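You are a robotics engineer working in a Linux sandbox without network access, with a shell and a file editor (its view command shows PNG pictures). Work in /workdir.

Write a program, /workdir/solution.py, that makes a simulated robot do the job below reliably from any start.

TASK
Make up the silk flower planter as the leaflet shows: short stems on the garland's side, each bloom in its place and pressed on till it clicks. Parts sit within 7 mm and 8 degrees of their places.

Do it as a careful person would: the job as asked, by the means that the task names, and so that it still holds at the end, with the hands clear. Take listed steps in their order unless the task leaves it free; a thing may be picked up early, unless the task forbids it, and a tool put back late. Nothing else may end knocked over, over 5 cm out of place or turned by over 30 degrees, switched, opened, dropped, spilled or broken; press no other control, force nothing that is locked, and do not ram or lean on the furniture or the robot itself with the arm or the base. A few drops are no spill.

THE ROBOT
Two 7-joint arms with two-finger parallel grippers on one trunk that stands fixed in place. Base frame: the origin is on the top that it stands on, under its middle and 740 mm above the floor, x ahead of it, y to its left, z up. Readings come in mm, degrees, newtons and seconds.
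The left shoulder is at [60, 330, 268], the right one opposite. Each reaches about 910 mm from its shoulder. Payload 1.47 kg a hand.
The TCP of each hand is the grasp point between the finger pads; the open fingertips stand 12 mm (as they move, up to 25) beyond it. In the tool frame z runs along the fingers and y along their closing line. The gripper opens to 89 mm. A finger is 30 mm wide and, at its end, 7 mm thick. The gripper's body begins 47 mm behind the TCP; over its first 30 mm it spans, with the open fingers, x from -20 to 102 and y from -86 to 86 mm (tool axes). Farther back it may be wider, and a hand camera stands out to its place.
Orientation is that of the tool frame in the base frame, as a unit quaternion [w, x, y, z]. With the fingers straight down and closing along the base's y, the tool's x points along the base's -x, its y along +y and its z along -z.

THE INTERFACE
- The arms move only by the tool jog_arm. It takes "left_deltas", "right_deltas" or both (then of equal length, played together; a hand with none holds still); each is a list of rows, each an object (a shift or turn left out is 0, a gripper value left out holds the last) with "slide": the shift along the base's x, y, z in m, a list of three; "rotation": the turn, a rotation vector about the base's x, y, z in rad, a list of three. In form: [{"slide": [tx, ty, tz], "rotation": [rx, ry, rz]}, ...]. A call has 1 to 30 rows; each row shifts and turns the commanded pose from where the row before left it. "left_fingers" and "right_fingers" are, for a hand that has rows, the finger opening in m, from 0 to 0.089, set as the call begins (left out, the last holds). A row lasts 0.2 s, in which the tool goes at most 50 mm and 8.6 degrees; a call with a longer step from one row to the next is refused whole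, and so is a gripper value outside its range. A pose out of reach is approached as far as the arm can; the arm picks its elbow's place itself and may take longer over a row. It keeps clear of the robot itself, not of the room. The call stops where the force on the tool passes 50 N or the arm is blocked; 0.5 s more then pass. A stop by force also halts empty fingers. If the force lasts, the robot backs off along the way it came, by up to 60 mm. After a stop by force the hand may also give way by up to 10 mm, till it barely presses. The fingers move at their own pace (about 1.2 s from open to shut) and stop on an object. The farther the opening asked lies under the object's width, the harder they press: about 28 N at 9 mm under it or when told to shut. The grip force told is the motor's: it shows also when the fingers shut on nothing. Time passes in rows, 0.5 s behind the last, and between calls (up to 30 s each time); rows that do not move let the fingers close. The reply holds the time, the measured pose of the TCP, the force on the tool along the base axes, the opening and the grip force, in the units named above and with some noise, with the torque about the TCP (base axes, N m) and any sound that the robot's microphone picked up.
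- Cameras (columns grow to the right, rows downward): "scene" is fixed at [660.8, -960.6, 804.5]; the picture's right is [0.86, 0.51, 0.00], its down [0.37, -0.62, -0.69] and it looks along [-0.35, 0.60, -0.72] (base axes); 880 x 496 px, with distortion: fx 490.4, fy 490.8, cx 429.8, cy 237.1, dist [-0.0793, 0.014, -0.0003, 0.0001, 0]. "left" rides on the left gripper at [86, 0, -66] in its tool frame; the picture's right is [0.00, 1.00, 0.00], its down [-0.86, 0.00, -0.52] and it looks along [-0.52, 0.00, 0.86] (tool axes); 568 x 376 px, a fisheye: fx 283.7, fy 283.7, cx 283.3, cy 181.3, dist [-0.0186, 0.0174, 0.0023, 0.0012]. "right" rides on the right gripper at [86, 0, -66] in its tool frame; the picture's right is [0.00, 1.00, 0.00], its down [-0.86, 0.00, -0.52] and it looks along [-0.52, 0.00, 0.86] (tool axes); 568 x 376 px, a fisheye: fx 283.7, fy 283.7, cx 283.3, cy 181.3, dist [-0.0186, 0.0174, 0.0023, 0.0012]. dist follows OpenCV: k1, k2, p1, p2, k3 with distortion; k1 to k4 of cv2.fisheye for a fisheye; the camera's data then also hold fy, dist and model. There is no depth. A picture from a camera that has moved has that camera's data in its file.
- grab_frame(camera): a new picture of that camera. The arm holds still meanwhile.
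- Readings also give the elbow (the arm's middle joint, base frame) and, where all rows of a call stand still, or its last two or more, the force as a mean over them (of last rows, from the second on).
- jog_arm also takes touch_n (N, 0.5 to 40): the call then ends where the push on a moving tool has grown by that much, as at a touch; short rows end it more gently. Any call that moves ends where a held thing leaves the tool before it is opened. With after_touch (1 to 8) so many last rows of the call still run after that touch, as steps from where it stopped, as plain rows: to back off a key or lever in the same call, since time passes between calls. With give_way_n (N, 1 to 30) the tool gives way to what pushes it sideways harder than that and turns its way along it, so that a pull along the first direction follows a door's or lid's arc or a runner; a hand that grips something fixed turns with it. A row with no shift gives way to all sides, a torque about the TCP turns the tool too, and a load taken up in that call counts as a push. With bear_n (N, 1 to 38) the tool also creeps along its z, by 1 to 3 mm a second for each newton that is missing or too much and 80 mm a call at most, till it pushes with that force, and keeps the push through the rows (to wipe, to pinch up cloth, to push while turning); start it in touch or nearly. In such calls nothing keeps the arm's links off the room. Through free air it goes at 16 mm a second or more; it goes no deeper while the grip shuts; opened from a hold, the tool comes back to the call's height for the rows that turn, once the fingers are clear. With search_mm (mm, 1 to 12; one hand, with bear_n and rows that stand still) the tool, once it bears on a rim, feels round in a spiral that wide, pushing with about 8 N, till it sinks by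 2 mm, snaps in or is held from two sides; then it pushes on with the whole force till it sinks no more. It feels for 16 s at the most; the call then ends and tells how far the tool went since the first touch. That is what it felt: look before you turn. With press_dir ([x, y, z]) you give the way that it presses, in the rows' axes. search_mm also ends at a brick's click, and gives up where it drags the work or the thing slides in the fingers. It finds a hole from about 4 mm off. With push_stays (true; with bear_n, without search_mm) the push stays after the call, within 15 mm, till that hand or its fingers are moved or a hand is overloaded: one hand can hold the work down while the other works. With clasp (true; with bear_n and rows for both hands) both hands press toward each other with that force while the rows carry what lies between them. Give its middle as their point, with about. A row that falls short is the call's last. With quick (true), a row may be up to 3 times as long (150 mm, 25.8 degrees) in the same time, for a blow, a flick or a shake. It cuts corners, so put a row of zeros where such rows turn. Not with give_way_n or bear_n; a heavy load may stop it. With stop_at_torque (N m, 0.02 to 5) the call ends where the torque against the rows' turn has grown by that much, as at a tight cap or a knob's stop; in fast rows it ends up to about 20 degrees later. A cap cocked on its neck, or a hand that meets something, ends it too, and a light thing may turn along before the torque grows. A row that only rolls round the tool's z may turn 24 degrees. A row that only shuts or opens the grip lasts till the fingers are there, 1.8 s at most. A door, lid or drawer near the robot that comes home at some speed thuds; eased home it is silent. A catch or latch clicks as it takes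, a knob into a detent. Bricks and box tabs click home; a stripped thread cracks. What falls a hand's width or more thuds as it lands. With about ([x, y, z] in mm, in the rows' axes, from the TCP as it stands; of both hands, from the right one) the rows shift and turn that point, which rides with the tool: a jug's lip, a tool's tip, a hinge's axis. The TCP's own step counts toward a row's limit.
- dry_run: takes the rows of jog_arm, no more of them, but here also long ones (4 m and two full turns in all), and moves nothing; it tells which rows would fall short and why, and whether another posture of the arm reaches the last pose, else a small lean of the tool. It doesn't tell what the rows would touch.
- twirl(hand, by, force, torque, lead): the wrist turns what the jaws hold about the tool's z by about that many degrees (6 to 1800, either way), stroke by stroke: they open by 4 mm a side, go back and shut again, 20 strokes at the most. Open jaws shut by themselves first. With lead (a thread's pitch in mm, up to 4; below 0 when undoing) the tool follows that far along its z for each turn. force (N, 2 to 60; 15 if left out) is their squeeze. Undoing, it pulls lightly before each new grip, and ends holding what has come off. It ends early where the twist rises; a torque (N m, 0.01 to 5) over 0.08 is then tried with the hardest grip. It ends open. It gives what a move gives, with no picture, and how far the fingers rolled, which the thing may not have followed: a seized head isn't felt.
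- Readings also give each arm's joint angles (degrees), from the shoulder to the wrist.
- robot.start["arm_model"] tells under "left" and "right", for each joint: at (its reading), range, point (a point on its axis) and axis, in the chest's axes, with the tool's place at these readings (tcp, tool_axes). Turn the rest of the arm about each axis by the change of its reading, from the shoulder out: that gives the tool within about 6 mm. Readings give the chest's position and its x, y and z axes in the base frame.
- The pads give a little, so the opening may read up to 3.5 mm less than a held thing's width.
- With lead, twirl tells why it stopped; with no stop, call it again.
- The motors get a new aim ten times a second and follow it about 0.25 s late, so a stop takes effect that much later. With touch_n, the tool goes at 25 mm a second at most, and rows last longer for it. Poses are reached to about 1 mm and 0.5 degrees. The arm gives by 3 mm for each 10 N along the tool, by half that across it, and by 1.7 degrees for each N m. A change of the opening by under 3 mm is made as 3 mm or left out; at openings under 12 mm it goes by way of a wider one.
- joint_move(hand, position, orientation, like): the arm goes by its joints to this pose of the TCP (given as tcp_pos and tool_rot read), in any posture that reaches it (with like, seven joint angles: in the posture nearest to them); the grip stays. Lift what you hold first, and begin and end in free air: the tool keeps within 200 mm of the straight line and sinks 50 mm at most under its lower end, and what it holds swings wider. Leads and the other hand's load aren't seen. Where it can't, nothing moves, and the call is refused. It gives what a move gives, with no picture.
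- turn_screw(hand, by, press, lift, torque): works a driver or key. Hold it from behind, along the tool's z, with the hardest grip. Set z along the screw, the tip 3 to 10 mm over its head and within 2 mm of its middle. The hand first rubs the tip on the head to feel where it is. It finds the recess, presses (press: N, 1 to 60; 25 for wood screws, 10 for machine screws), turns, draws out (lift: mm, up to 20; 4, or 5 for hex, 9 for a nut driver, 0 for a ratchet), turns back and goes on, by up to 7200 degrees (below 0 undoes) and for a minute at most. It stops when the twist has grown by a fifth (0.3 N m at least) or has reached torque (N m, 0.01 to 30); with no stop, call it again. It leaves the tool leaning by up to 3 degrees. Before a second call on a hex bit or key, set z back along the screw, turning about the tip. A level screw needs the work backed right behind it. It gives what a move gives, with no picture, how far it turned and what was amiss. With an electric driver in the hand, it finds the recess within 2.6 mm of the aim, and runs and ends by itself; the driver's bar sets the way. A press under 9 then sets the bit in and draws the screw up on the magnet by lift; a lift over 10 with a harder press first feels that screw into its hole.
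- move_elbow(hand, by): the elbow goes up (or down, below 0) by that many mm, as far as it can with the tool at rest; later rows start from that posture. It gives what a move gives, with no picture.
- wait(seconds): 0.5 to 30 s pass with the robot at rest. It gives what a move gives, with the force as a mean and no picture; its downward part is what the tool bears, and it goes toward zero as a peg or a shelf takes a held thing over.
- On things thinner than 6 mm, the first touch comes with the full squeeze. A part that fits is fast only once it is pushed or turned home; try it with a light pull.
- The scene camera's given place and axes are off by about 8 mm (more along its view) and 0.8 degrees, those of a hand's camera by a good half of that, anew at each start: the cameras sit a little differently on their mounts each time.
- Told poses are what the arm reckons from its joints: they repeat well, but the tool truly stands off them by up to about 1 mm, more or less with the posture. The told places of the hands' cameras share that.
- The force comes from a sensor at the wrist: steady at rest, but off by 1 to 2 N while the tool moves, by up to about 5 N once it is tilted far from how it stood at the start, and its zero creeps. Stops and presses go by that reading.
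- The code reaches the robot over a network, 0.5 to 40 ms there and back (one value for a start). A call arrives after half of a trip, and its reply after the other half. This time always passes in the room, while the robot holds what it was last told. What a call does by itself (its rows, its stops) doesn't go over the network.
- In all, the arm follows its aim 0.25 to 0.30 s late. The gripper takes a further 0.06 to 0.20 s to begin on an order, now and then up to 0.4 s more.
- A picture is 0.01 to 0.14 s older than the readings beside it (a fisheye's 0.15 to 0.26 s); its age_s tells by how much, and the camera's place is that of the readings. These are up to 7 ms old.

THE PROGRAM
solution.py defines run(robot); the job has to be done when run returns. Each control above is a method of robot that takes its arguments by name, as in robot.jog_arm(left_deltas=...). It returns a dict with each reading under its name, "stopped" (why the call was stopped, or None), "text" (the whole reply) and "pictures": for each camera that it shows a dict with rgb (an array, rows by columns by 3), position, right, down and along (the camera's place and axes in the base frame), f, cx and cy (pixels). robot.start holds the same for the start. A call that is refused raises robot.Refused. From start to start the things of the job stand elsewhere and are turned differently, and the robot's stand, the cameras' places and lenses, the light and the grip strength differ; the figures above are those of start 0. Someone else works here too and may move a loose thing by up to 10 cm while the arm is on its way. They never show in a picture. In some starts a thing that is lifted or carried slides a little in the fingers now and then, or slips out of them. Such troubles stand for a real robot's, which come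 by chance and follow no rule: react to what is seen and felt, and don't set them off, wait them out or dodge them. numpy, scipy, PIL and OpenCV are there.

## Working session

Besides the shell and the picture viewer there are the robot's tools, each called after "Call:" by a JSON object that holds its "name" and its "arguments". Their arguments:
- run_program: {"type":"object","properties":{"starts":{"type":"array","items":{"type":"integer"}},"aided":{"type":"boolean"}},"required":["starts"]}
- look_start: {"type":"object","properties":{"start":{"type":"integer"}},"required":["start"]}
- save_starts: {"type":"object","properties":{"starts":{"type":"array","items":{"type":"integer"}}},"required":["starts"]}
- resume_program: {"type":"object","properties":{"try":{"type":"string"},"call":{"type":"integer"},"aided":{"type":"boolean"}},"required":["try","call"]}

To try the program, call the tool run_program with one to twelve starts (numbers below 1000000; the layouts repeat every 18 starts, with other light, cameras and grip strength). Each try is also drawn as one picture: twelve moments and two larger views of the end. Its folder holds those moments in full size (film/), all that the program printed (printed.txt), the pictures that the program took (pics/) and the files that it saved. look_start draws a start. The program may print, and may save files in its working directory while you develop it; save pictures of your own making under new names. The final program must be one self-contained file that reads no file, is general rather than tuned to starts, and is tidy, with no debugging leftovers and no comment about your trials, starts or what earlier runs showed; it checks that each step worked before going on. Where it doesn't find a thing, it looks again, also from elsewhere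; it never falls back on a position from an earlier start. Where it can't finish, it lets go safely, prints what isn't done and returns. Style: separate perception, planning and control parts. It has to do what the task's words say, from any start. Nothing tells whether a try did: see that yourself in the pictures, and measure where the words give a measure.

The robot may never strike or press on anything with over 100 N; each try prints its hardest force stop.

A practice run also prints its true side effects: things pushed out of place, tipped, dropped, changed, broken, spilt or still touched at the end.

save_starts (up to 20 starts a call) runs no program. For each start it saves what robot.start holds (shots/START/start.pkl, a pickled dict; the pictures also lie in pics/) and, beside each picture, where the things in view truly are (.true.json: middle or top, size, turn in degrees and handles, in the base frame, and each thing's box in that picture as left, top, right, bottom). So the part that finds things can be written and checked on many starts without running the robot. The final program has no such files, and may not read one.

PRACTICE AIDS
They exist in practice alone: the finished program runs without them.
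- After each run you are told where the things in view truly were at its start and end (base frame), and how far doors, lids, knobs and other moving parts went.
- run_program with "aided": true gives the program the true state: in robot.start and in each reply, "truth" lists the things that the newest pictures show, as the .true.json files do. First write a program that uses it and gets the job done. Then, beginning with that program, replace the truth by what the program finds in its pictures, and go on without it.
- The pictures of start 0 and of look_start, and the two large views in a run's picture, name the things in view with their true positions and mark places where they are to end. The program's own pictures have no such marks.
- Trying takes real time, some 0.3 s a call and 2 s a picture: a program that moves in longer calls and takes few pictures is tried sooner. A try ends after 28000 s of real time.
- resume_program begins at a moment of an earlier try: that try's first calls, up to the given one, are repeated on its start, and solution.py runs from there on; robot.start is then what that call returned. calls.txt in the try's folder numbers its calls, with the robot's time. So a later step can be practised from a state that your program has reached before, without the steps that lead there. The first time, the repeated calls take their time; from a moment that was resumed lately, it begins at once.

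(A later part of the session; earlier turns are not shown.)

```bash
cd /workdir && cat src/c_view.py src/d_fit.py
```

```text
# ======================================================================================
# Perception
# ======================================================================================

class Camera:
    """What is learnt about a camera: how it sits off its told place, and how the table's colour looks to it."""

    def __init__(self):
        self.correction = np.zeros(6)
        self.table_tints = []


def tints(rgb):
    """Lightness, blueness and greenness on a logarithmic scale."""
    r, g, b = np.moveaxis(np.log(rgb + 6), -1, 0)
    return np.stack([g, b - r, g - (r + b) / 2], -1)


def table_tint(tint):
    """The tint of the table: the commonest one among the bluest pixels."""
    lit = tint[tint[:, 0] > np.percentile(tint[:, 0], 90) - 1.0]
    usual = np.median(lit[lit[:, 1] > np.percentile(lit[:, 1], 92) - 0.1], 0)
    for _ in range(3):
        usual = np.median(lit[np.abs(lit[:, 1] - usual[1]) < 0.09], 0)
    return usual


def colour_classes(tint, near_robot):
    """The class of each pixel, from its tint less the table's. Thin olive lines are stems before a pale ground."""
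    light, blue, green = np.moveaxis(tint, -1, 0)
    rules = [((green > 0.15) & (green > -0.85 * blue), GREEN), ((green > 0.15) & (green > -0.42 * blue), OLIVE),
             ((green < -0.18) & (blue < green), RED), (green < -0.18, PURPLE),
             ((blue < -0.75) & (green > 0.33 + 0.17 * np.maximum(blue, -1.3)), YELLOW),
             (light < np.where(near_robot, -1.1, -1.8), 0),
             (blue < -0.57 + 0.35 * np.clip(light, -0.3, 0.35), WOOD), (blue < -0.15, WHITE)]
    classes = np.select(*zip(*rules), TABLE).astype(np.uint8)
    broad = cv2.morphologyEx((classes == OLIVE).astype(np.uint8), cv2.MORPH_OPEN, np.ones((7, 7)))
    classes[(classes == OLIVE) & (cv2.dilate(broad, np.ones((3, 3))) == 0)] = GREEN
    return classes


class View:
    """One picture, with its camera, the spheres that stand for the robot in it, and the pose of its hand's tool."""

    def __init__(self, picture, camera, robot_spheres, tool=None):
        self.rgb = np.asarray(picture["rgb"], np.float32)
        self.size = np.array(self.rgb.shape[1::-1])
        self.focal = np.array([picture["f"], picture.get("fy", picture["f"])])
        self.centre = np.array([picture["cx"], picture["cy"]])
        self.lens = np.array([*picture.get("dist", ()), 0, 0, 0, 0, 0], float)
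        self.fisheye = picture.get("model") == "fisheye"
        axes = np.column_stack([picture["right"], picture["down"], picture["along"]])
        self.told = Pose(picture["position"], Rotation.from_matrix(axes).as_matrix())
        self.camera, self.robot_spheres, self.tool = camera, robot_spheres, tool
        self.tint = tints(cv2.GaussianBlur(self.rgb, (0, 0), 0.7))
        self.renew()

    def renew(self):
        """Take in what is now known about the camera."""
        self.pose = self.told.nudged(self.camera.correction)
        self.hidden = self.covered(self.robot_spheres) | (self.rgb.max(-1) < 3)
        if len(self.camera.table_tints) < 7:
            self.camera.table_tints.append(table_tint(self.tint[~self.hidden][::9]))
        usual = np.percentile(self.camera.table_tints, 60, axis=0)
        near_robot = cv2.dilate(self.hidden.astype(np.uint8), np.ones((41, 41))) > 0
        self.classes = colour_classes(self.tint - usual.astype(np.float32), near_robot) * ~self.hidden

    def without(self, spheres):
        """The same picture with these spheres blanked out as well."""
        view = copy.copy(self)
        view.robot_spheres = np.vstack([self.robot_spheres, spheres])
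        view.renew()
        return view

    def _bent(self, angle):
        """The distance from the picture's middle, in focal lengths, of rays at this angle to the camera's axis."""
        k = self.lens
        if self.fisheye:
            return angle * np.polyval([k[3], k[2], k[1], k[0], 1], np.minimum(angle, 1.4) ** 2)
        slope = np.tan(np.minimum(angle, 1.3))
        return slope * np.polyval([k[4], k[1], k[0], 1], np.minimum(slope, 1.5) ** 2)

    def pixels(self, points, pose=None):
        local = (pose or self.pose).into(points)
        aside = np.maximum(np.hypot(local[..., 0], local[..., 1]), 1e-9)
        scale = self._bent(np.arctan2(aside, local[..., 2])) / aside
        return local[..., :2] * scale[..., None] * self.focal + self.centre

    def on_level(self, pixels, height, pose=None):
        """Where the rays of these pixels meet a level plane."""
        pose = pose or self.pose
        flat = (np.asarray(pixels, float) - self.centre) / self.focal
        angles = np.linspace(0, 1.3, 400)
        angle = np.interp(norm(flat), self._bent(angles), angles)[..., None]
        rays = np.concatenate([unit(flat) * np.sin(angle), np.cos(angle)], -1) @ pose.R.T
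        return pose.p + rays * ((height - pose.p[2]) / np.minimum(rays[..., 2], -1e-3))[..., None]

    def read(self, image, pixels):
        """The nearest values of an image as large as the picture; 0 outside."""
        x, y = np.rint(pixels[..., 0]).astype(int), np.rint(pixels[..., 1]).astype(int)
        inside = (x >= 0) & (y >= 0) & (x < self.size[0]) & (y < self.size[1])
        return image[y * inside, x * inside] * inside

    def colours(self, pixels):
        """Colours between the pixels, for a table of places."""
        return cv2.remap(self.rgb, pixels.astype(np.float32), None, cv2.INTER_LINEAR)

    def covered(self, spheres):
        """The pixels that these spheres hide."""
        offsets, radii = spheres[:, :3] - self.pose.p, spheres[:, 3]
        distances = norm(offsets)
        ahead = (distances > radii + 12) & (offsets @ self.pose.R[:, 2] > 0.1 * distances)
        offsets, radii = offsets[ahead], radii[ahead] / np.sqrt(1 - (radii / distances)[ahead] ** 2)
        across = unit(np.cross(offsets, self.pose.R[:, 0]))
        sides = np.stack([across, np.cross(unit(offsets), across)], 1) * radii[:, None, None]
        rims = self.pixels(self.pose.p + offsets[:, None] + heading(np.arange(0, 360, 30.0))[:, :2] @ sides)
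        mask = np.zeros(self.rgb.shape[:2], np.uint8)
        for rim in np.rint(np.clip(rims, -3000, 3000)).astype(np.int32):
            cv2.fillConvexPoly(mask, rim, 1)
        return mask > 0

    def behind(self, points, walls):
        """Which points lie behind one of the boxes."""
        reach = 1 - 1.5 / norm(points - self.pose.p)
        return np.any([wall.crossed(self.pose.p, points) < reach for wall in walls] + [reach > 1], 0)


@dataclass
class Table:
    """The frame has its x along the wall and its y toward it. The top spans low to high; the wall is at high y."""
    frame: Pose
    low: np.ndarray
    high: np.ndarray

    def holds(self, points, margin=0.0):
        local = self.frame.into(points)[..., :2]
        return np.all((local > self.low + margin) & (local < self.high - margin), -1)

    def wall(self, doubt=45.0):
        return Box(self.frame, (-2000, self.high[1] - doubt, -300), (2000, 2000, 1500))

    def points(self, step, heights=(0.0,)):
        return self.frame.out(grid(*(np.arange(low, high, step) for low, high in zip(self.low, self.high)), heights))


def find_table(view):
    """The table's top, from the straight edges of its colour. The wall stands at the nearer edge ahead."""
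    blue = cv2.morphologyEx((view.classes == TABLE).astype(np.uint8), cv2.MORPH_OPEN, np.ones((7, 7)))
    patches = [c[:, 0] for c in cv2.findContours(blue, cv2.RETR_EXTERNAL, cv2.CHAIN_APPROX_NONE)[0]
               if cv2.contourArea(c) > 1500]
    if not patches:
        raise Trouble("the table is not in the picture")
    pixels = np.vstack(patches)
    points = view.on_level(pixels, 0.0)
    true_edge = np.all((pixels > 3) & (pixels < view.size - 4), 1)
    yaws = np.arange(0, 360, 0.5)
    reach = points @ heading(yaws).T
    extent = np.percentile(reach, 98, axis=0)
    support = (np.abs(reach[true_edge] - extent) < 10).sum(0)
    sides = np.argmax(support.reshape(4, -1).sum(0)) + np.arange(4) * len(yaws) // 4
    wall = min((k for k in sides if heading(yaws[k])[0] > 0.3), key=lambda k: extent[k])
    frame = upright((0, 0, 0), yaws[wall] - 90)
    low, high = np.percentile(frame.into(points)[:, :2], [1, 99], axis=0)
    return Table(frame, low, np.array([high[0], extent[wall]]))


RANGE = 640.0
BACKGROUND = TABLE | WHITE | WOOD


def shown(views, points, walls=(), grow=0):
    """The colour classes that each view shows at the points, and within so many pixels of them."""
    table = np.zeros((len(views), *points.shape[:-1]), np.uint8)
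    for row, view in zip(table, views):
        classes = view.classes
        for axis in (0, 1):
            classes = np.bitwise_or.reduce([np.roll(classes, by, axis) for by in range(-grow, grow + 1)])
        row[...] = view.read(classes * (view.classes > 0), view.pixels(points)) * (norm(points - view.pose.p) < RANGE)
        if walls:
            row[row > 0] *= ~view.behind(points[row > 0], walls)
    return table


def votes(classes, colours, against=BACKGROUND):
    """For each point, how many views show one of the colours there and how many show that it isn't."""
    return (classes & colours > 0).sum(0), ((classes & colours == 0) & (classes & against > 0)).sum(0)


def silhouette(eye, pieces, spacing):
    """Points along the joint outline of convex pieces (each given by its corners) as seen from the eye,
    the ways that lead out of it there, and the number of each point's piece."""
    middle = np.vstack(pieces).mean(0)
    frame = Pose(eye, axes_from(middle - eye, (0.48, 0.6, 0.64)))
    if min(frame.into(corners)[:, 2].min() for corners in pieces) < 10:
        return np.zeros((0, 3)), np.zeros((0, 3)), np.zeros(0, int)

    def flattened(points):
        local = frame.into(points)
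        return local[:, :2] / local[:, 2:] * norm(middle - eye)

    rows, rims = [], []
    for number, corners in enumerate(pieces):
        flat = flattened(corners)
        ring = cv2.convexHull(flat.astype(np.float32), returnPoints=False)[:, 0]
        ring = np.append(ring, ring[0])
        travelled = np.concatenate([[0], np.cumsum(norm(np.diff(flat[ring], axis=0)) + 1e-6)])
        at = np.interp(np.arange(spacing / 2, travelled[-1], spacing), travelled, np.arange(len(ring)))
        a, b = corners[ring[at.astype(int)]], corners[ring[at.astype(int) + 1]]
        rows.append(np.column_stack([a + (at % 1)[:, None] * (b - a), b - a, np.full(len(at), number)]))
        rims.append(flat[ring])
    rows = np.vstack(rows)
    points, numbers = rows[:, :3], rows[:, 6].astype(int)
    normals = unit(np.cross(rows[:, 3:6], points - eye))
    beside, outer = flattened(points + 1.5 * normals), np.ones(len(points), bool)
    for rim in rims:
        run, offset = np.diff(rim, axis=0), beside[:, None] - rim[:-1]
        outer &= np.any(run[:, 0] * offset[..., 1] < run[:, 1] * offset[..., 0], 1)
    return points[outer], normals[outer], numbers[outer]


def edges(view, points, normals, colours, reach):
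    """How far out along the normals the colours end (nan where they don't), and the size of a pixel there."""
    pixel = norm(points - view.pose.p) / view.focal[0]
    half = int(min(2 * reach / pixel.min(), 60)) + 7
    offsets = np.arange(-half, half + 1) * pixel[:, None] / 2
    pixels = view.pixels(points[:, None] + offsets[..., None] * normals[:, None])
    classes = view.read(view.classes, pixels)
    inside = classes & colours[:, None] > 0
    outside = (classes > 0) & ~inside
    k = np.arange(3, 2 * half - 4)
    ends = inside[:, k] & inside[:, k - 2] & ~inside[:, k + 1] & outside[:, k + 2] & outside[:, k + 4]
    at = k[np.argmin(np.where(ends, np.abs(k - half), np.inf), 1)]
    rows = np.arange(len(points))[:, None]
    profile = view.colours(pixels[rows, at[:, None] + np.arange(-3, 5)])
    contrast = profile[:, :1] - profile[:, -1:]
    share = ((profile - profile[:, -1:]) * contrast).sum(-1) / ((contrast ** 2).sum(-1) + 1e-6)
    found = offsets[rows[:, 0], at] + (np.clip(share, 0, 1).sum(1) - 3.5) * pixel / 2
    return np.where(ends.any(1), found, np.nan), pixel


def outline_offsets(thing, views, walls, reach):
    """Rows of point, normal, offset of the edge found there, and its uncertainty, over all outlines in view."""
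    solids, colours, exactness = zip(*thing.pieces())
    pieces, colours, exactness = [solid.corners() for solid in solids], np.array(colours), np.array(exactness)
    probes = np.vstack([corners[::max(len(corners) // 8, 1)] for corners in pieces] + [thing.middle])
    rows = [np.zeros((0, 8))]
    for view in views:
        if norm(thing.middle - view.pose.p) > RANGE or not view.read(view.classes, view.pixels(probes)).any():
            continue
        points, normals, numbers = silhouette(view.pose.p, pieces, 8.0 if isinstance(thing, Crate) else 2.5)
        clear = ~view.behind(points, walls)
        for out in (-1.5, 2.5):
            clear &= view.read(view.classes, view.pixels(points + out * normals)) > 0
        if clear.any():
            points, normals, numbers = points[clear], normals[clear], numbers[clear]
            offsets, pixel = edges(view, points, normals, colours[numbers], reach)
            rows.append(np.column_stack([points, normals, offsets, np.hypot(exactness[numbers], 0.5 * pixel)]))
    return np.vstack(rows)


ON_TABLE = (20, 20, 1e-3, 1e-3, 1e-3, 10)
ANYHOW = (10, 10, 10, 15, 15, 15)
CAMERA_DOUBT = (4, 4, 8, 0.5, 0.5, 0.5)


def fit(thing, views, walls=(), doubt=ANYHOW, pivot=None, reaches=(8, 5, 3, 2)):
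    """The thing moved till its outlines meet the edges in the pictures, and the share of them that then do.

    Its place is in doubt by so many mm and degrees along and about the pivot's axes."""
    pivot = pivot or Pose(thing.middle)
    moved, share = np.zeros(6), 0.0
    for reach in reaches:
        now = pivot.nudged(moved)
        rows = outline_offsets(thing.placed(now * pivot.inverse()), views, walls, reach)
        found = rows[np.isfinite(rows[:, 6])]
        if len(found) < 12:
            return thing, 0.0
        points, normals, offsets, sigma = found[:, :3], found[:, 3:6], found[:, 6], found[:, 7]
        J = np.hstack([normals @ pivot.R, np.radians(np.cross(points - now.p, normals) @ pivot.R)])
        prior = np.diag(1.0 / np.square(doubt))
        step = np.zeros(6)
        for tolerance in (reach / 2, reach / 3, reach / 5, reach / 8):
            weights = 0.2 / sigma ** 2 / (1 + ((offsets - J @ step) / np.maximum(1.5 * sigma, tolerance)) ** 2)
            step = np.linalg.solve(J.T * weights @ J + prior, J.T @ (weights * offsets) - prior @ moved)
        moved += step
        share = (np.abs(offsets - J @ step) < 2.5 * sigma).sum() / (len(rows) + 10)
    return thing.placed(pivot.nudged(moved) * pivot.inverse()), share


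def rectangle_matches(evidence, step, inside, outside, yaws):
    """The best places (score, cell, yaw) for a rectangle on evidence of 1 with its rim on evidence of -1."""
    radius = int(np.abs(outside).max() * 1.25 / step) + 2
    offsets = grid(*[np.arange(-radius, radius + 1) * step] * 2, [0])[:, :, 0]
    scores = []
    for yaw in yaws:
        x, y, _ = np.moveaxis(offsets @ turn(UP, yaw), -1, 0)
        within, rim = ((x > x0) & (x < x1) & (y > y0) & (y < y1) for x0, x1, y0, y1 in (inside, outside))
        kernel = within / within.sum() - (rim & ~within) / (rim & ~within).sum()
        scores.append(cv2.filter2D(evidence, -1, kernel / 2, borderType=cv2.BORDER_CONSTANT))
    best = np.max(scores, 0)
    peaks = np.argwhere((best == ndimage.maximum_filter(best, 17)) & (best > 0.4))
    return sorted(((best[i, j], (i, j), yaws[np.argmax([score[i, j] for score in scores])]) for i, j in peaks), reverse=True)[:3]


def find_crate(kind, views, table, walls=(), floor=0.0, least=0.95):
    """A crate, by its outline in the views laid together at the height of its top; None if it isn't seen."""
    if kind == "leaflet":
        height, x, yaws = 0.0, LEAFLET[0] / 2, range(-90, 90, 3)
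        inside, outside = (-x, x, 0, 60), (-x - 25, x + 25, -25, 60)
    else:
        height, x, y, yaws = floor + SIZES[kind][2], SIZES[kind][0] / 2, SIZES[kind][1] / 2, range(0, 180, 3)
        inside, outside = (-x, x, -y, y), (-x - 14, x + 14, -y - 14, y + 14)
    cells = table.points(5.0, [height])[:, :, 0]
    yes, no = votes(shown(views, cells, walls), {"planter": WHITE, "holder": OLIVE}.get(kind, COLOURS[kind]),
                    TABLE if kind == "planter" else BACKGROUND)
    found = []
    for score, cell, yaw in rectangle_matches((yes - 3 * no) / np.maximum(yes + 3 * no, 1), 5.0, inside, outside, yaws):
        crate = Crate(kind, Pose(level(cells[cell]) + floor * UP, table.frame.R @ turn(UP, yaw)))
        crate, share = fit(crate, views, walls, ON_TABLE, reaches=(12, 6, 3))
        found.append((score + share, crate))
    worth, crate = max(found, key=lambda pair: pair[0], default=(0, None))
    return crate if worth > least else None


def find_holes(view, holder, reach):
    """The holder's empty holes that show in the view: their numbers and pixels."""
    numbers, pixels = [], []
    offsets = grid(*[np.arange(-reach - 9, reach + 9.1, 0.5)] * 2, [0])[:, :, 0]
    for number, hole in enumerate(holder.pose.out(HOLES)):
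        sight = view.pose.p - hole
        if norm(sight) > 520 or angle_between(sight, UP) > 62:
            continue
        patch = view.pixels(hole + offsets)
        light, classes = view.colours(patch)[..., 1], view.read(view.classes, patch)
        if (classes == OLIVE).mean() < 0.3:
            continue
        top = np.median(light[classes == OLIVE])
        blobs, count = ndimage.label(light < 0.55 * top)
        spots = []
        for label in range(1, count + 1):
            blob = blobs == label
            if not 30 < blob.sum() / 4 < 95:
                continue
            reach_out = ndimage.distance_transform_edt(~blob) / 2
            rim = (reach_out > 2.5) & (reach_out < 4)
            darkness = np.clip(0.85 - light / top, 0, 0.55) * (reach_out < 2)
            centre = np.tensordot(darkness, offsets, 2) / darkness.sum()
            if (classes[rim] == OLIVE).mean() > 0.9 and norm(offsets[blob] - centre).max() < 6.5 and norm(centre) < reach:
                spots.append(centre)
        if spots:
            numbers.append(number)
            pixels.append(view.pixels(hole + min(spots, key=norm)))
    return numbers, np.array(pixels)


def fit_holes(holder, views, cameras=(), reach=6.0, doubt=ON_TABLE):
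    """The holder placed by its holes, and how many were seen. The cameras named are corrected along with it."""
    sightings = [(view, *find_holes(view, holder, reach)) for view in views]
    sightings = [sighting for sighting in sightings if sighting[1]]
    count = sum(len(numbers) for _, numbers, _ in sightings)
    if count < 2:
        return holder, count
    top = Pose(SIZES["holder"][2] * UP)
    scale = np.concatenate([doubt] + [CAMERA_DOUBT] * len(cameras))

    def pose_for(six):
        return (holder.pose * top).nudged(six) * top.inverse()

    def misses(x):
        corrections = dict(zip(cameras, (x * scale)[6:].reshape(-1, 6)))
        rows = [x]
        for view, numbers, pixels in sightings:
            eye = view.told.nudged(corrections.get(view.camera, view.camera.correction))
            holes = pose_for((x * scale)[:6]).out(HOLES[numbers])
            sigma = 0.15 + 0.25 * view.focal[0] / norm(holes - eye.p)
            rows.append(((view.pixels(holes, eye) - pixels) / sigma[:, None]).ravel())
        return np.concatenate(rows)

    start = np.concatenate([np.zeros(6)] + [camera.correction for camera in cameras]) / scale
    found = optimize.least_squares(misses, start, loss="soft_l1", f_scale=2.0).x * scale
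    for camera, correction in zip(cameras, found[6:].reshape(-1, 6)):
        camera.correction = correction
    return Crate("holder", pose_for(found[:6])), count


def fit_rim(planter, views):
    """The planter placed by the bright top of its walls."""
    x, y, z = np.array(SIZES["planter"]) * [0.5, 0.5, 1] - [PLANTER_WALL / 2, PLANTER_WALL / 2, 0]
    marks = [(side * np.array([a, b, 0]) + z * UP, side * np.array(out)) for side in (-1, 1) for a, b, out in
             [(a, y, (0, 1, 0)) for a in np.linspace(8 - x, x - 8, 40)] + [(x, b, (1, 0, 0)) for b in np.linspace(8 - y, y - 8, 16)]]
    points, normals = np.array(marks, float).transpose(1, 0, 2)
    step, half = 0.25, int(PLANTER_WALL / 2 / 0.25)
    offsets = np.arange(-16, 16.1, step)
    response = np.zeros((len(points), len(offsets)))
    for view in views:
        pixels = view.pixels(planter.pose.out(points[:, None] + offsets[:, None] * normals[:, None]))
        slope = ndimage.gaussian_filter1d(np.log(view.colours(pixels)[..., 0] + 6), 3, order=1)
        slope *= ndimage.minimum_filter1d(view.read(view.classes, pixels), 13) > 0
        response += np.roll(np.maximum(slope, 0), half, 1) + np.roll(np.maximum(-slope, 0), -half, 1)
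    effect = np.column_stack([normals[:, :2], np.radians(np.cross(points, normals)[:, 2])])
    best = np.zeros(3)
    for spread in (1.0, 0.15):
        moves = best + spread * grid(*[np.linspace(-reach, reach, 17) for reach in (5, 5, 2)]).reshape(-1, 3)
        cells = np.rint((moves @ effect.T - offsets[0]) / step).astype(int)
        best = moves[np.argmax(response[np.arange(len(points)), cells].sum(1) - 1e-3 * norm(moves) ** 2)]
    return Crate("planter", planter.pose * upright((*best[:2], 0), best[2]))


def garland_shares(planter, views, walls):
    """For the planter's -y and +y wall, the share of it that is painted blue; nan where no view shows it well."""
    shares = []
    for side in (-1, 1):
        points = planter.pose.out(grid(np.arange(-90, 90), [side * (SIZES["planter"][1] / 2 + 0.3)], np.arange(12, 46)).reshape(-1, 3))
        seen = []
        for view in views:
            pixels = view.pixels(points)
            clear = (view.read(view.classes, pixels) & (TABLE | PALE | PURPLE) > 0) & ~view.behind(points, walls)
            sight = view.pose.p - points.mean(0)
            if clear.mean() > 0.5 and norm(sight) < 420 and angle_between(sight, side * planter.pose.R[:, 1]) < 62:
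                blue = view.read(view.tint[..., 1], pixels)[clear]
                seen.append((blue > np.median(blue) + 0.2).mean())
        shares.append(np.mean(seen) if seen else np.nan)
    return shares


def presence(thing, views, walls):
    """From -1 where the views show that a thing is not there to 1 where they show its colour; 0 where they don't tell."""
    against = TABLE if isinstance(thing, Crate) else BACKGROUND
    yes, no = votes(shown(views, thing.probes(), walls, grow=2), COLOURS[thing.kind], against)
    return (yes.sum() - no.sum()) / (yes.sum() + no.sum() + 6)
```

```bash
cd /workdir && cat src/e_find.py src/f_scene.py
```

```text
class Hull:
    """The space over the table that no view shows to be empty, colour by colour, apart from what is known."""
    COARSE, FINE = 9.0, 3.0

    def __init__(self, views, table, crates, known):
        self.views, self.table = views, table
        self.walls = [wall for crate in crates for wall in crate.walls()]
        self.pale = [crate.box for crate in crates if crate.kind in ("planter", "leaflet")]
        self.solids = [solid for crate in crates for solid in crate.solids()] + known
        cells = table.points(self.COARSE, np.arange(self.COARSE / 2, 200, self.COARSE)).reshape(-1, 3)
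        self.cells = cells[table.holds(cells, 10)]
        self.classes = shown(views, self.cells, grow=4)

    def _kept(self, points, colours, grow):
        classes = shown(self.views, points, self.walls, grow)
        if colours == WHITE:
            for row, view in zip(classes, self.views):
                eye = view.pose.p
                ground = eye + (points - eye) * (eye[2] / np.maximum(eye[2] - points[:, 2:], 1))
                pale = [np.isfinite(box.crossed(eye, points)) for box in self.pale] + [~self.table.holds(ground, 25)]
                row[np.any(pale, 0) & (row & WHITE > 0)] = 0
        yes, no = votes(classes, colours)
        return points[(yes >= 2) & (yes >= 4 * no + 1)]

    def points(self, colours):
        yes, no = votes(self.classes, colours, TABLE)
        cells = self.cells[(yes >= 2) & (yes > 2 * no)]
        cells = self._kept(cells[clearance(self.solids, cells, 0.0) > -2], colours, 4)
        points = (cells[:, None] + self.FINE * grid(*[(-1, 0, 1)] * 3).reshape(-1, 3) @ self.table.frame.R.T).reshape(-1, 3)
        return self._kept(points[clearance(self.solids, points, 0.0) > 2.5], colours, 0)


def longest_line(points):
    """A point on, and the way of, the longest unbroken straight row of the points, and that row's points."""
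    a = points[RANDOM.integers(len(points), size=4000)]
    b = points[RANDOM.integers(len(points), size=4000)]
    pairs = np.flatnonzero((norm(a - b) > 30) & (norm(a - b) < 170))[:700]
    best = (0, None)
    for start, way in zip(a[pairs], unit(b - a)[pairs]):
        along = (points - start) @ way
        close = (norm(points - start - along[:, None] * way) < 3.5) & (np.abs(along) < 190)
        filled = np.bincount(((along[close] + 190) / 5).astype(int), minlength=77)
        gains = np.cumsum(np.where(filled > 0, 1 + 0.03 * np.minimum(filled, 6), -0.8))
        end = np.argmax(gains - np.minimum.accumulate(gains))
        begin = np.argmin(gains[:end + 1])
        if gains[end] - gains[begin] > best[0]:
            best = gains[end] - gains[begin], close & (along + 190 > 5 * begin + 5) & (along + 190 < 5 * end + 5)
    return points[best[1]] if best[0] > 11 else None


def stems_on_line(middle, line, views, walls, kinds):
    """The stems along a line whose length and leaves suit the pictures best, each with its worth."""
    options = []
    for way in (line, -line):
        spots = middle + np.arange(-230.0, 230.0)[:, None] * way
        yes, no = votes(shown(views, spots, walls, grow=1), GREEN)
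        green = np.cumsum(np.where(spots[:, 2] < -3, -3, (yes - 2 * no) / np.maximum(yes + 2 * no, 2)))
        ring = 9 * heading(np.arange(0, 360, 30.0)) @ axes_from(way, (0.36, 0.48, 0.8)).T
        yes, no = votes(shown(views, spots[:, None] + ring, walls), GREEN)
        leafy = np.cumsum(np.minimum((yes > no).mean(1), 0.4))
        for kind in kinds:
            length = STEM_LENGTH[kind]
            feet = np.arange(int(232 - length), 229)
            ends = feet + int(length)
            floating = np.minimum(spots[feet, 2], spots[ends, 2]) > 42
            worth = (green[ends] - green[feet]) / 124 + (leafy[ends - 42] - leafy[ends - 60]) / 40 - 0.2 * floating
            peaks = np.flatnonzero(worth == ndimage.maximum_filter1d(worth, 13))
            options += [(worth[k], Part(kind, spots[feet[k]], way)) for k in peaks]
    options.sort(key=lambda option: -option[0])
    return [option for option in options[:5] if option[0] > options[0][0] - 0.3]


def best_stem(middle, line, views, walls, kinds=tuple(STEM_LENGTH)):
    """The stem that fits best along a line, the share of its outline that is seen, and its worth."""
    options = [(*fit(stem, views, walls, reaches=(6, 4, 2)), worth)
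               for worth, stem in stems_on_line(middle, line, views, walls, kinds)]
    return max(options, key=lambda option: 1.5 * option[1] + option[2])


def find_stems(hull):
    """The stems, the surest first."""
    points, found = hull.points(GREEN), []
    for _ in range(18):
        row = longest_line(points) if len(points) > 20 else None
        if row is None:
            break
        line = np.linalg.svd(row - row.mean(0), full_matrices=False)[2][0]
        stem, share, worth = best_stem(row.mean(0), line, hull.views, hull.walls)
        taken = clearance([solid for _, seen in found for solid in seen.solids()], stem.probes(), 0.0)
        if share > 0.3 and share + worth > 1.0 and (taken < 3).mean() < 0.45:
            found.append((share, stem))
            points = points[clearance(stem.solids(), points, 0.0) > 4]
        points = points[cdist(points, row).min(1) > (2 if share > 0.3 else 6)]
    return [stem for _, stem in sorted(found, key=lambda pair: -pair[0])]


SHIFT_ONLY = (10, 10, 15, 1e-3, 1e-3, 1e-3)


def find_blooms(hull, kind):
    """The blooms of one colour."""
    points, blooms = hull.points(COLOURS[kind]), []
    for _ in range(4):
        if len(points) < 250:
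            break
        tries = points[RANDOM.integers(len(points), size=200)]
        middle = tries[np.argmax((cdist(tries, points) < 20).sum(1))]
        for _ in range(4):
            middle = points[norm(points - middle) < 26].mean(0)
        bloom, share = fit(Part(kind, middle - BLOOM_WAIST * UP, UP), hull.views, hull.walls, SHIFT_ONLY)
        filled = (norm(points - bloom.middle) < 24).sum() > 350
        if share > 0.4 and filled and all(norm(bloom.middle - seen.middle) > 30 for seen in blooms):
            blooms.append(bloom)
        points = points[norm(points - middle) > 30]
    return blooms


def socket_evidence(middle, axes, views, walls):
    """For each axis that a bloom with this middle may have, how well the views show its socket there."""
    sockets = middle - axes * (BLOOM_WAIST - 4.5)
    probes = sockets[:, None] + 2.5 * grid(*[(-1, 1)] * 3).reshape(-1, 3)
    evidence = np.zeros(len(axes))
    for view, classes in zip(views, shown(views, probes, walls)):
        sight = unit(probes - view.pose.p)
        beyond = np.maximum(((probes - middle) * sight).sum(-1, keepdims=True), 0)
        bare = norm(probes - beyond * sight - middle) > BLOOM_WIDTH / 2 - 3
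        evidence += (np.where(classes & (GREEN | OLIVE) > 0, 1.0, -0.7 * (classes > 0)) * bare).mean(1)
    return evidence


def study_bloom(bloom, views, walls, ground):
    """The bloom with its lean, which its socket gives away, and the share of its outline that is seen.

    One whose waist is as high over the ground as when it stands, and whose socket isn't seen aside, stands."""
    bloom, share = fit(bloom, views, walls, SHIFT_ONLY)
    middle = bloom.middle
    leans = np.array([UP] + [turn(heading(yaw), lean) @ UP for lean in range(12, 100, 12) for yaw in range(0, 360, 12)])
    low = middle[2] - ground < BLOOM_WAIST - 3
    likely = np.exp(-((angle_between(leans, UP) - 52) / 25) ** 2) if low else np.exp(-(angle_between(leans, UP) / 10) ** 2)
    axis = leans[np.argmax(socket_evidence(middle, leans, views, walls) + 0.5 * likely)]
    leaning, leaning_share = fit(Part(bloom.kind, middle - BLOOM_WAIST * axis, axis), views, walls, (5, 5, 5, 8, 8, 8), reaches=(5, 3, 2))
    if leaning.lean > 9:
        return leaning, leaning_share
    return fit(Part(bloom.kind, leaning.middle - BLOOM_WAIST * UP, UP), views, walls, SHIFT_ONLY, reaches=(3, 2))


def study_load(load, view):
    """The load as the hand's own picture shows it, in the tool frame; None if it isn't there."""
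    believed = load.placed(view.tool)
    if load.kind == "holder":
        seen, count = fit_holes(believed, [view.bare], reach=15, doubt=(8, 0.5, 3, 0.5, 4, 0.5))
        return seen.placed(view.tool.inverse()) if count >= 2 else None
    along = (np.array([0, 0, fingertip(7) - 8]) - load.foot) @ load.axis
    pivot = view.tool * Pose(load.at(along), axes_from(load.axis, (0, 1, 0)))
    doubt = (0.5, 1.0, 3.0, 3.0, 1.5, 1e-3) if load.is_stem else (1.0, 1.5, 1.5, 3.0, 5.0, 1e-3)
    seen, share = fit(believed, [view.bare], (), doubt, pivot, reaches=(10, 6, 3, 2))
    return seen.placed(view.tool.inverse()) if share > 0.2 else None


@dataclass
class Scene:
    """What is known of the things on the table. Mounted parts are kept by (hole, kind), in the holder's frame."""
    table: Table
    fixtures: list
    crates: dict = field(default_factory=dict)
    loose: list = field(default_factory=list)
    mounted: dict = field(default_factory=dict)
    views: list = field(default_factory=list)
    garland_known: bool = False

    @property
    def holder(self):
        return self.crates["holder"]

    @property
    def seated(self):
        return "holder" in self.crates and self.holder.seated

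    def things(self):
        return [*self.crates.values(), *self.loose, *(self.standing(*key) for key in self.mounted)]

    def room(self, without=()):
        """The solids that stand on the table, and the wall."""
        return [self.table.wall()] + [solid for thing in self.things() if thing not in without for solid in thing.solids()]

    def walls(self, without=None):
        return [wall for crate in self.crates.values() if crate is not without for wall in crate.walls()]

    def ground(self, point):
        """The height of the top under a point."""
        boxes = [crate.box for kind, crate in self.crates.items() if kind in ("block", "board", "holder")]
        tops = [box.bounds[1][2] for box in boxes if box.distance(np.array([*point[:2], box.pose.p[2]])) < 0]
        return max(tops, default=0.0)

    def standing(self, hole, kind):
        return self.mounted[hole, kind].placed(self.holder.pose)

    def place(self, hole, kind):
        """Where a part belongs."""
        if kind == "holder":
            return Crate(kind, self.crates["planter"].pose.shifted(PLANTER_FLOOR * UP))
        if kind in STEM_LENGTH:
            return Part(kind, self.holder.pose.out(HOLES[hole] - HOLE_DEPTH * UP), UP)
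        return Part(kind, self.standing(hole, stem_for(hole)).tip - (PIN + 1) * UP, UP)

    def open_steps(self):
        """For each of the leaflet's steps that isn't done, the parts still wanted, by hole."""
        steps = [{hole: kind for hole, kind in step.items() if not ((hole, kind) in self.mounted or kind == "holder" and self.seated)}
                 for step in STEPS]
        return [step for step in steps if step]

    def wanted(self):
        return Counter(kind for step in self.open_steps() for kind in step.values() if kind != "holder")

    def unseen(self):
        """The kinds of things that should be on the table and have not been found."""
        crates = [kind for kind in ("holder", "planter", "leaflet", "block", "board") if kind not in self.crates]
        return crates + list((self.wanted() - Counter(part.kind for part in self.loose)).elements())

    def add(self, thing):
        if isinstance(thing, Crate):
            self.crates[thing.kind] = thing
        else:
            self.loose.append(thing)

    def remove(self, thing):
        if isinstance(thing, Crate):
            del self.crates[thing.kind]
        else:
            self.loose.remove(thing)

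    def mount(self, hole, part):
        self.mounted[hole, part.kind] = part.placed(self.holder.pose.inverse())

    def take_stock(self, views):
        """Find everything afresh in pictures of the whole table."""
        self.views = views
        self._find_crates(views)
        if self.seated:
            for hole, kind in list(self.mounted):
                if presence(self.standing(hole, kind), views, self.walls()) < -0.2:
                    del self.mounted[hole, kind]
        standing = [solid for key in self.mounted for solid in self.standing(*key).solids()] if self.seated else []
        hull = Hull(views, self.table, self.crates.values(), self.fixtures + standing)
        self.loose = []
        for part in find_stems(hull) + [bloom for kind in BLOOMS for bloom in find_blooms(hull, kind)]:
            if not self._adopt(part) and sum(part.kind == known.kind for known in self.loose) < self.wanted()[part.kind]:
                self.loose.append(part)

    def _find_crates(self, views):
        holder = find_holder(views, self.table, PLANTER_FLOOR if self.seated else 0.0)
        if holder and self.garland_known:
            holder = self.holder.placed(self.holder.motion_to(holder))
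        self.crates = {"holder": holder} if holder else {"holder": self.holder} if self.garland_known else {}
        for kind in ("leaflet", "planter", "block", "board"):
            if kind == "planter" and self.seated:
                crate = holder and Crate(kind, upright(level(holder.pose.p), bearing(holder.pose.R[:, 0])))
            else:
                crate = find_crate(kind, views, self.table, [known.box for known in self.crates.values()])
            if crate:
                self.crates[kind] = fit_rim(crate, views) if kind == "planter" else crate

    def _adopt(self, part):
        """Count a stem as mounted if it stands where one of its kind is wanted."""
        holes = [hole for step in self.open_steps() for hole, kind in step.items() if kind == part.kind]
        for hole in holes if part.is_stem and self.garland_known else []:
            if norm(part.foot - self.place(hole, part.kind).foot) < 5 and part.lean < 5:
                self.mount(hole, part)
                return True
        return False

    def confirm(self, views, near, reach=260.0):
        """Make sure that the things near a point are still where they were seen."""
        for thing in self.things():
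            if norm(thing.middle - near) < reach and thing.kind != "leaflet":
                if presence(thing, views, self.walls(thing)) < (0 if isinstance(thing, Crate) else -0.3):
                    raise Trouble(f"{name(thing)} is no longer where it was seen")

    def restudy(self, thing, views):
        """Place a loose thing anew by close pictures."""
        walls = self.walls(thing)
        if thing.kind == "holder":
            seen, count = fit_holes(thing, views, reach=12, doubt=(10, 10, 3, 1, 1, 5))
            sure = count >= 3
        elif thing.is_stem:
            seen, share, _ = best_stem(thing.middle, thing.axis, views, walls, [thing.kind])
            sure = share > 0.3
        else:
            seen, share = study_bloom(thing, views, walls, self.ground(thing.middle))
            sure = share > 0.3
        if not sure:
            raise Trouble(f"{name(thing)} is not made out from close by")
        self.remove(thing)
        self.add(seen)
        return seen

    def restudy_holder(self, views):
        """Place the seated holder anew by its empty holes."""
        holder, count = fit_holes(self.holder, views, reach=9, doubt=(3, 3, 1, 0.05, 0.05, 1))
        if count < 2:
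            raise Trouble("the holder's holes are not where they were seen")
        self.crates["holder"] = holder

    def restudy_stem(self, hole, views):
        """Place a mounted stem anew; it may lean a little in its hole."""
        stem = self.standing(hole, stem_for(hole))
        stem, share = fit(stem, views, self.walls(), (3, 3, 1.5, 1.5, 1.5, 1e-3), Pose(stem.at(HOLE_DEPTH)), reaches=(8, 4, 2))
        if share < 0.25:
            raise Trouble(f"the stem in hole {hole} is not where it was seen")
        self.mount(hole, stem)

    def turn_to_garland(self, views):
        """Set the holder's -y on the garland's side, if the views tell which that is."""
        planter = Crate("planter", self.holder.placed(self.holder.motion_to(self.crates["planter"])).pose)
        front, back = garland_shares(planter, views, self.walls(self.crates["planter"]))
        self.garland_known = max(np.nan_to_num([front, back])) > 0.05
        if np.nan_to_num(back) > np.nan_to_num(front):
            self.crates["holder"] = Crate("holder", self.holder.frames()[1])


def stem_for(hole):
    return "long" if hole % 2 else "short"


def name(thing):
    return f"the {thing.kind}" + (" stem" if thing.kind in STEM_LENGTH else " bloom" if thing.kind in BLOOMS else "")


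def find_holder(views, table, floor):
    """The holder by its outline and then by its holes, which also tell how high it stands."""
    holder = find_crate("holder", views, table, floor=floor, least=0.6)
    if holder is None:
        return None
    placed, count = fit_holes(holder, views, reach=14, doubt=(10, 10, 10, 2, 2, 5))
    if count < 8:
        return holder
    for height in (0.0, PLANTER_FLOOR):
        if abs(placed.pose.p[2] - height) < 4 and angle_between(placed.pose.R[:, 2], UP) < 3:
            return fit_holes(Crate("holder", upright(level(placed.pose.p) + height * UP, bearing(placed.pose.R[:, 0]))), views)[0]
    return placed
```

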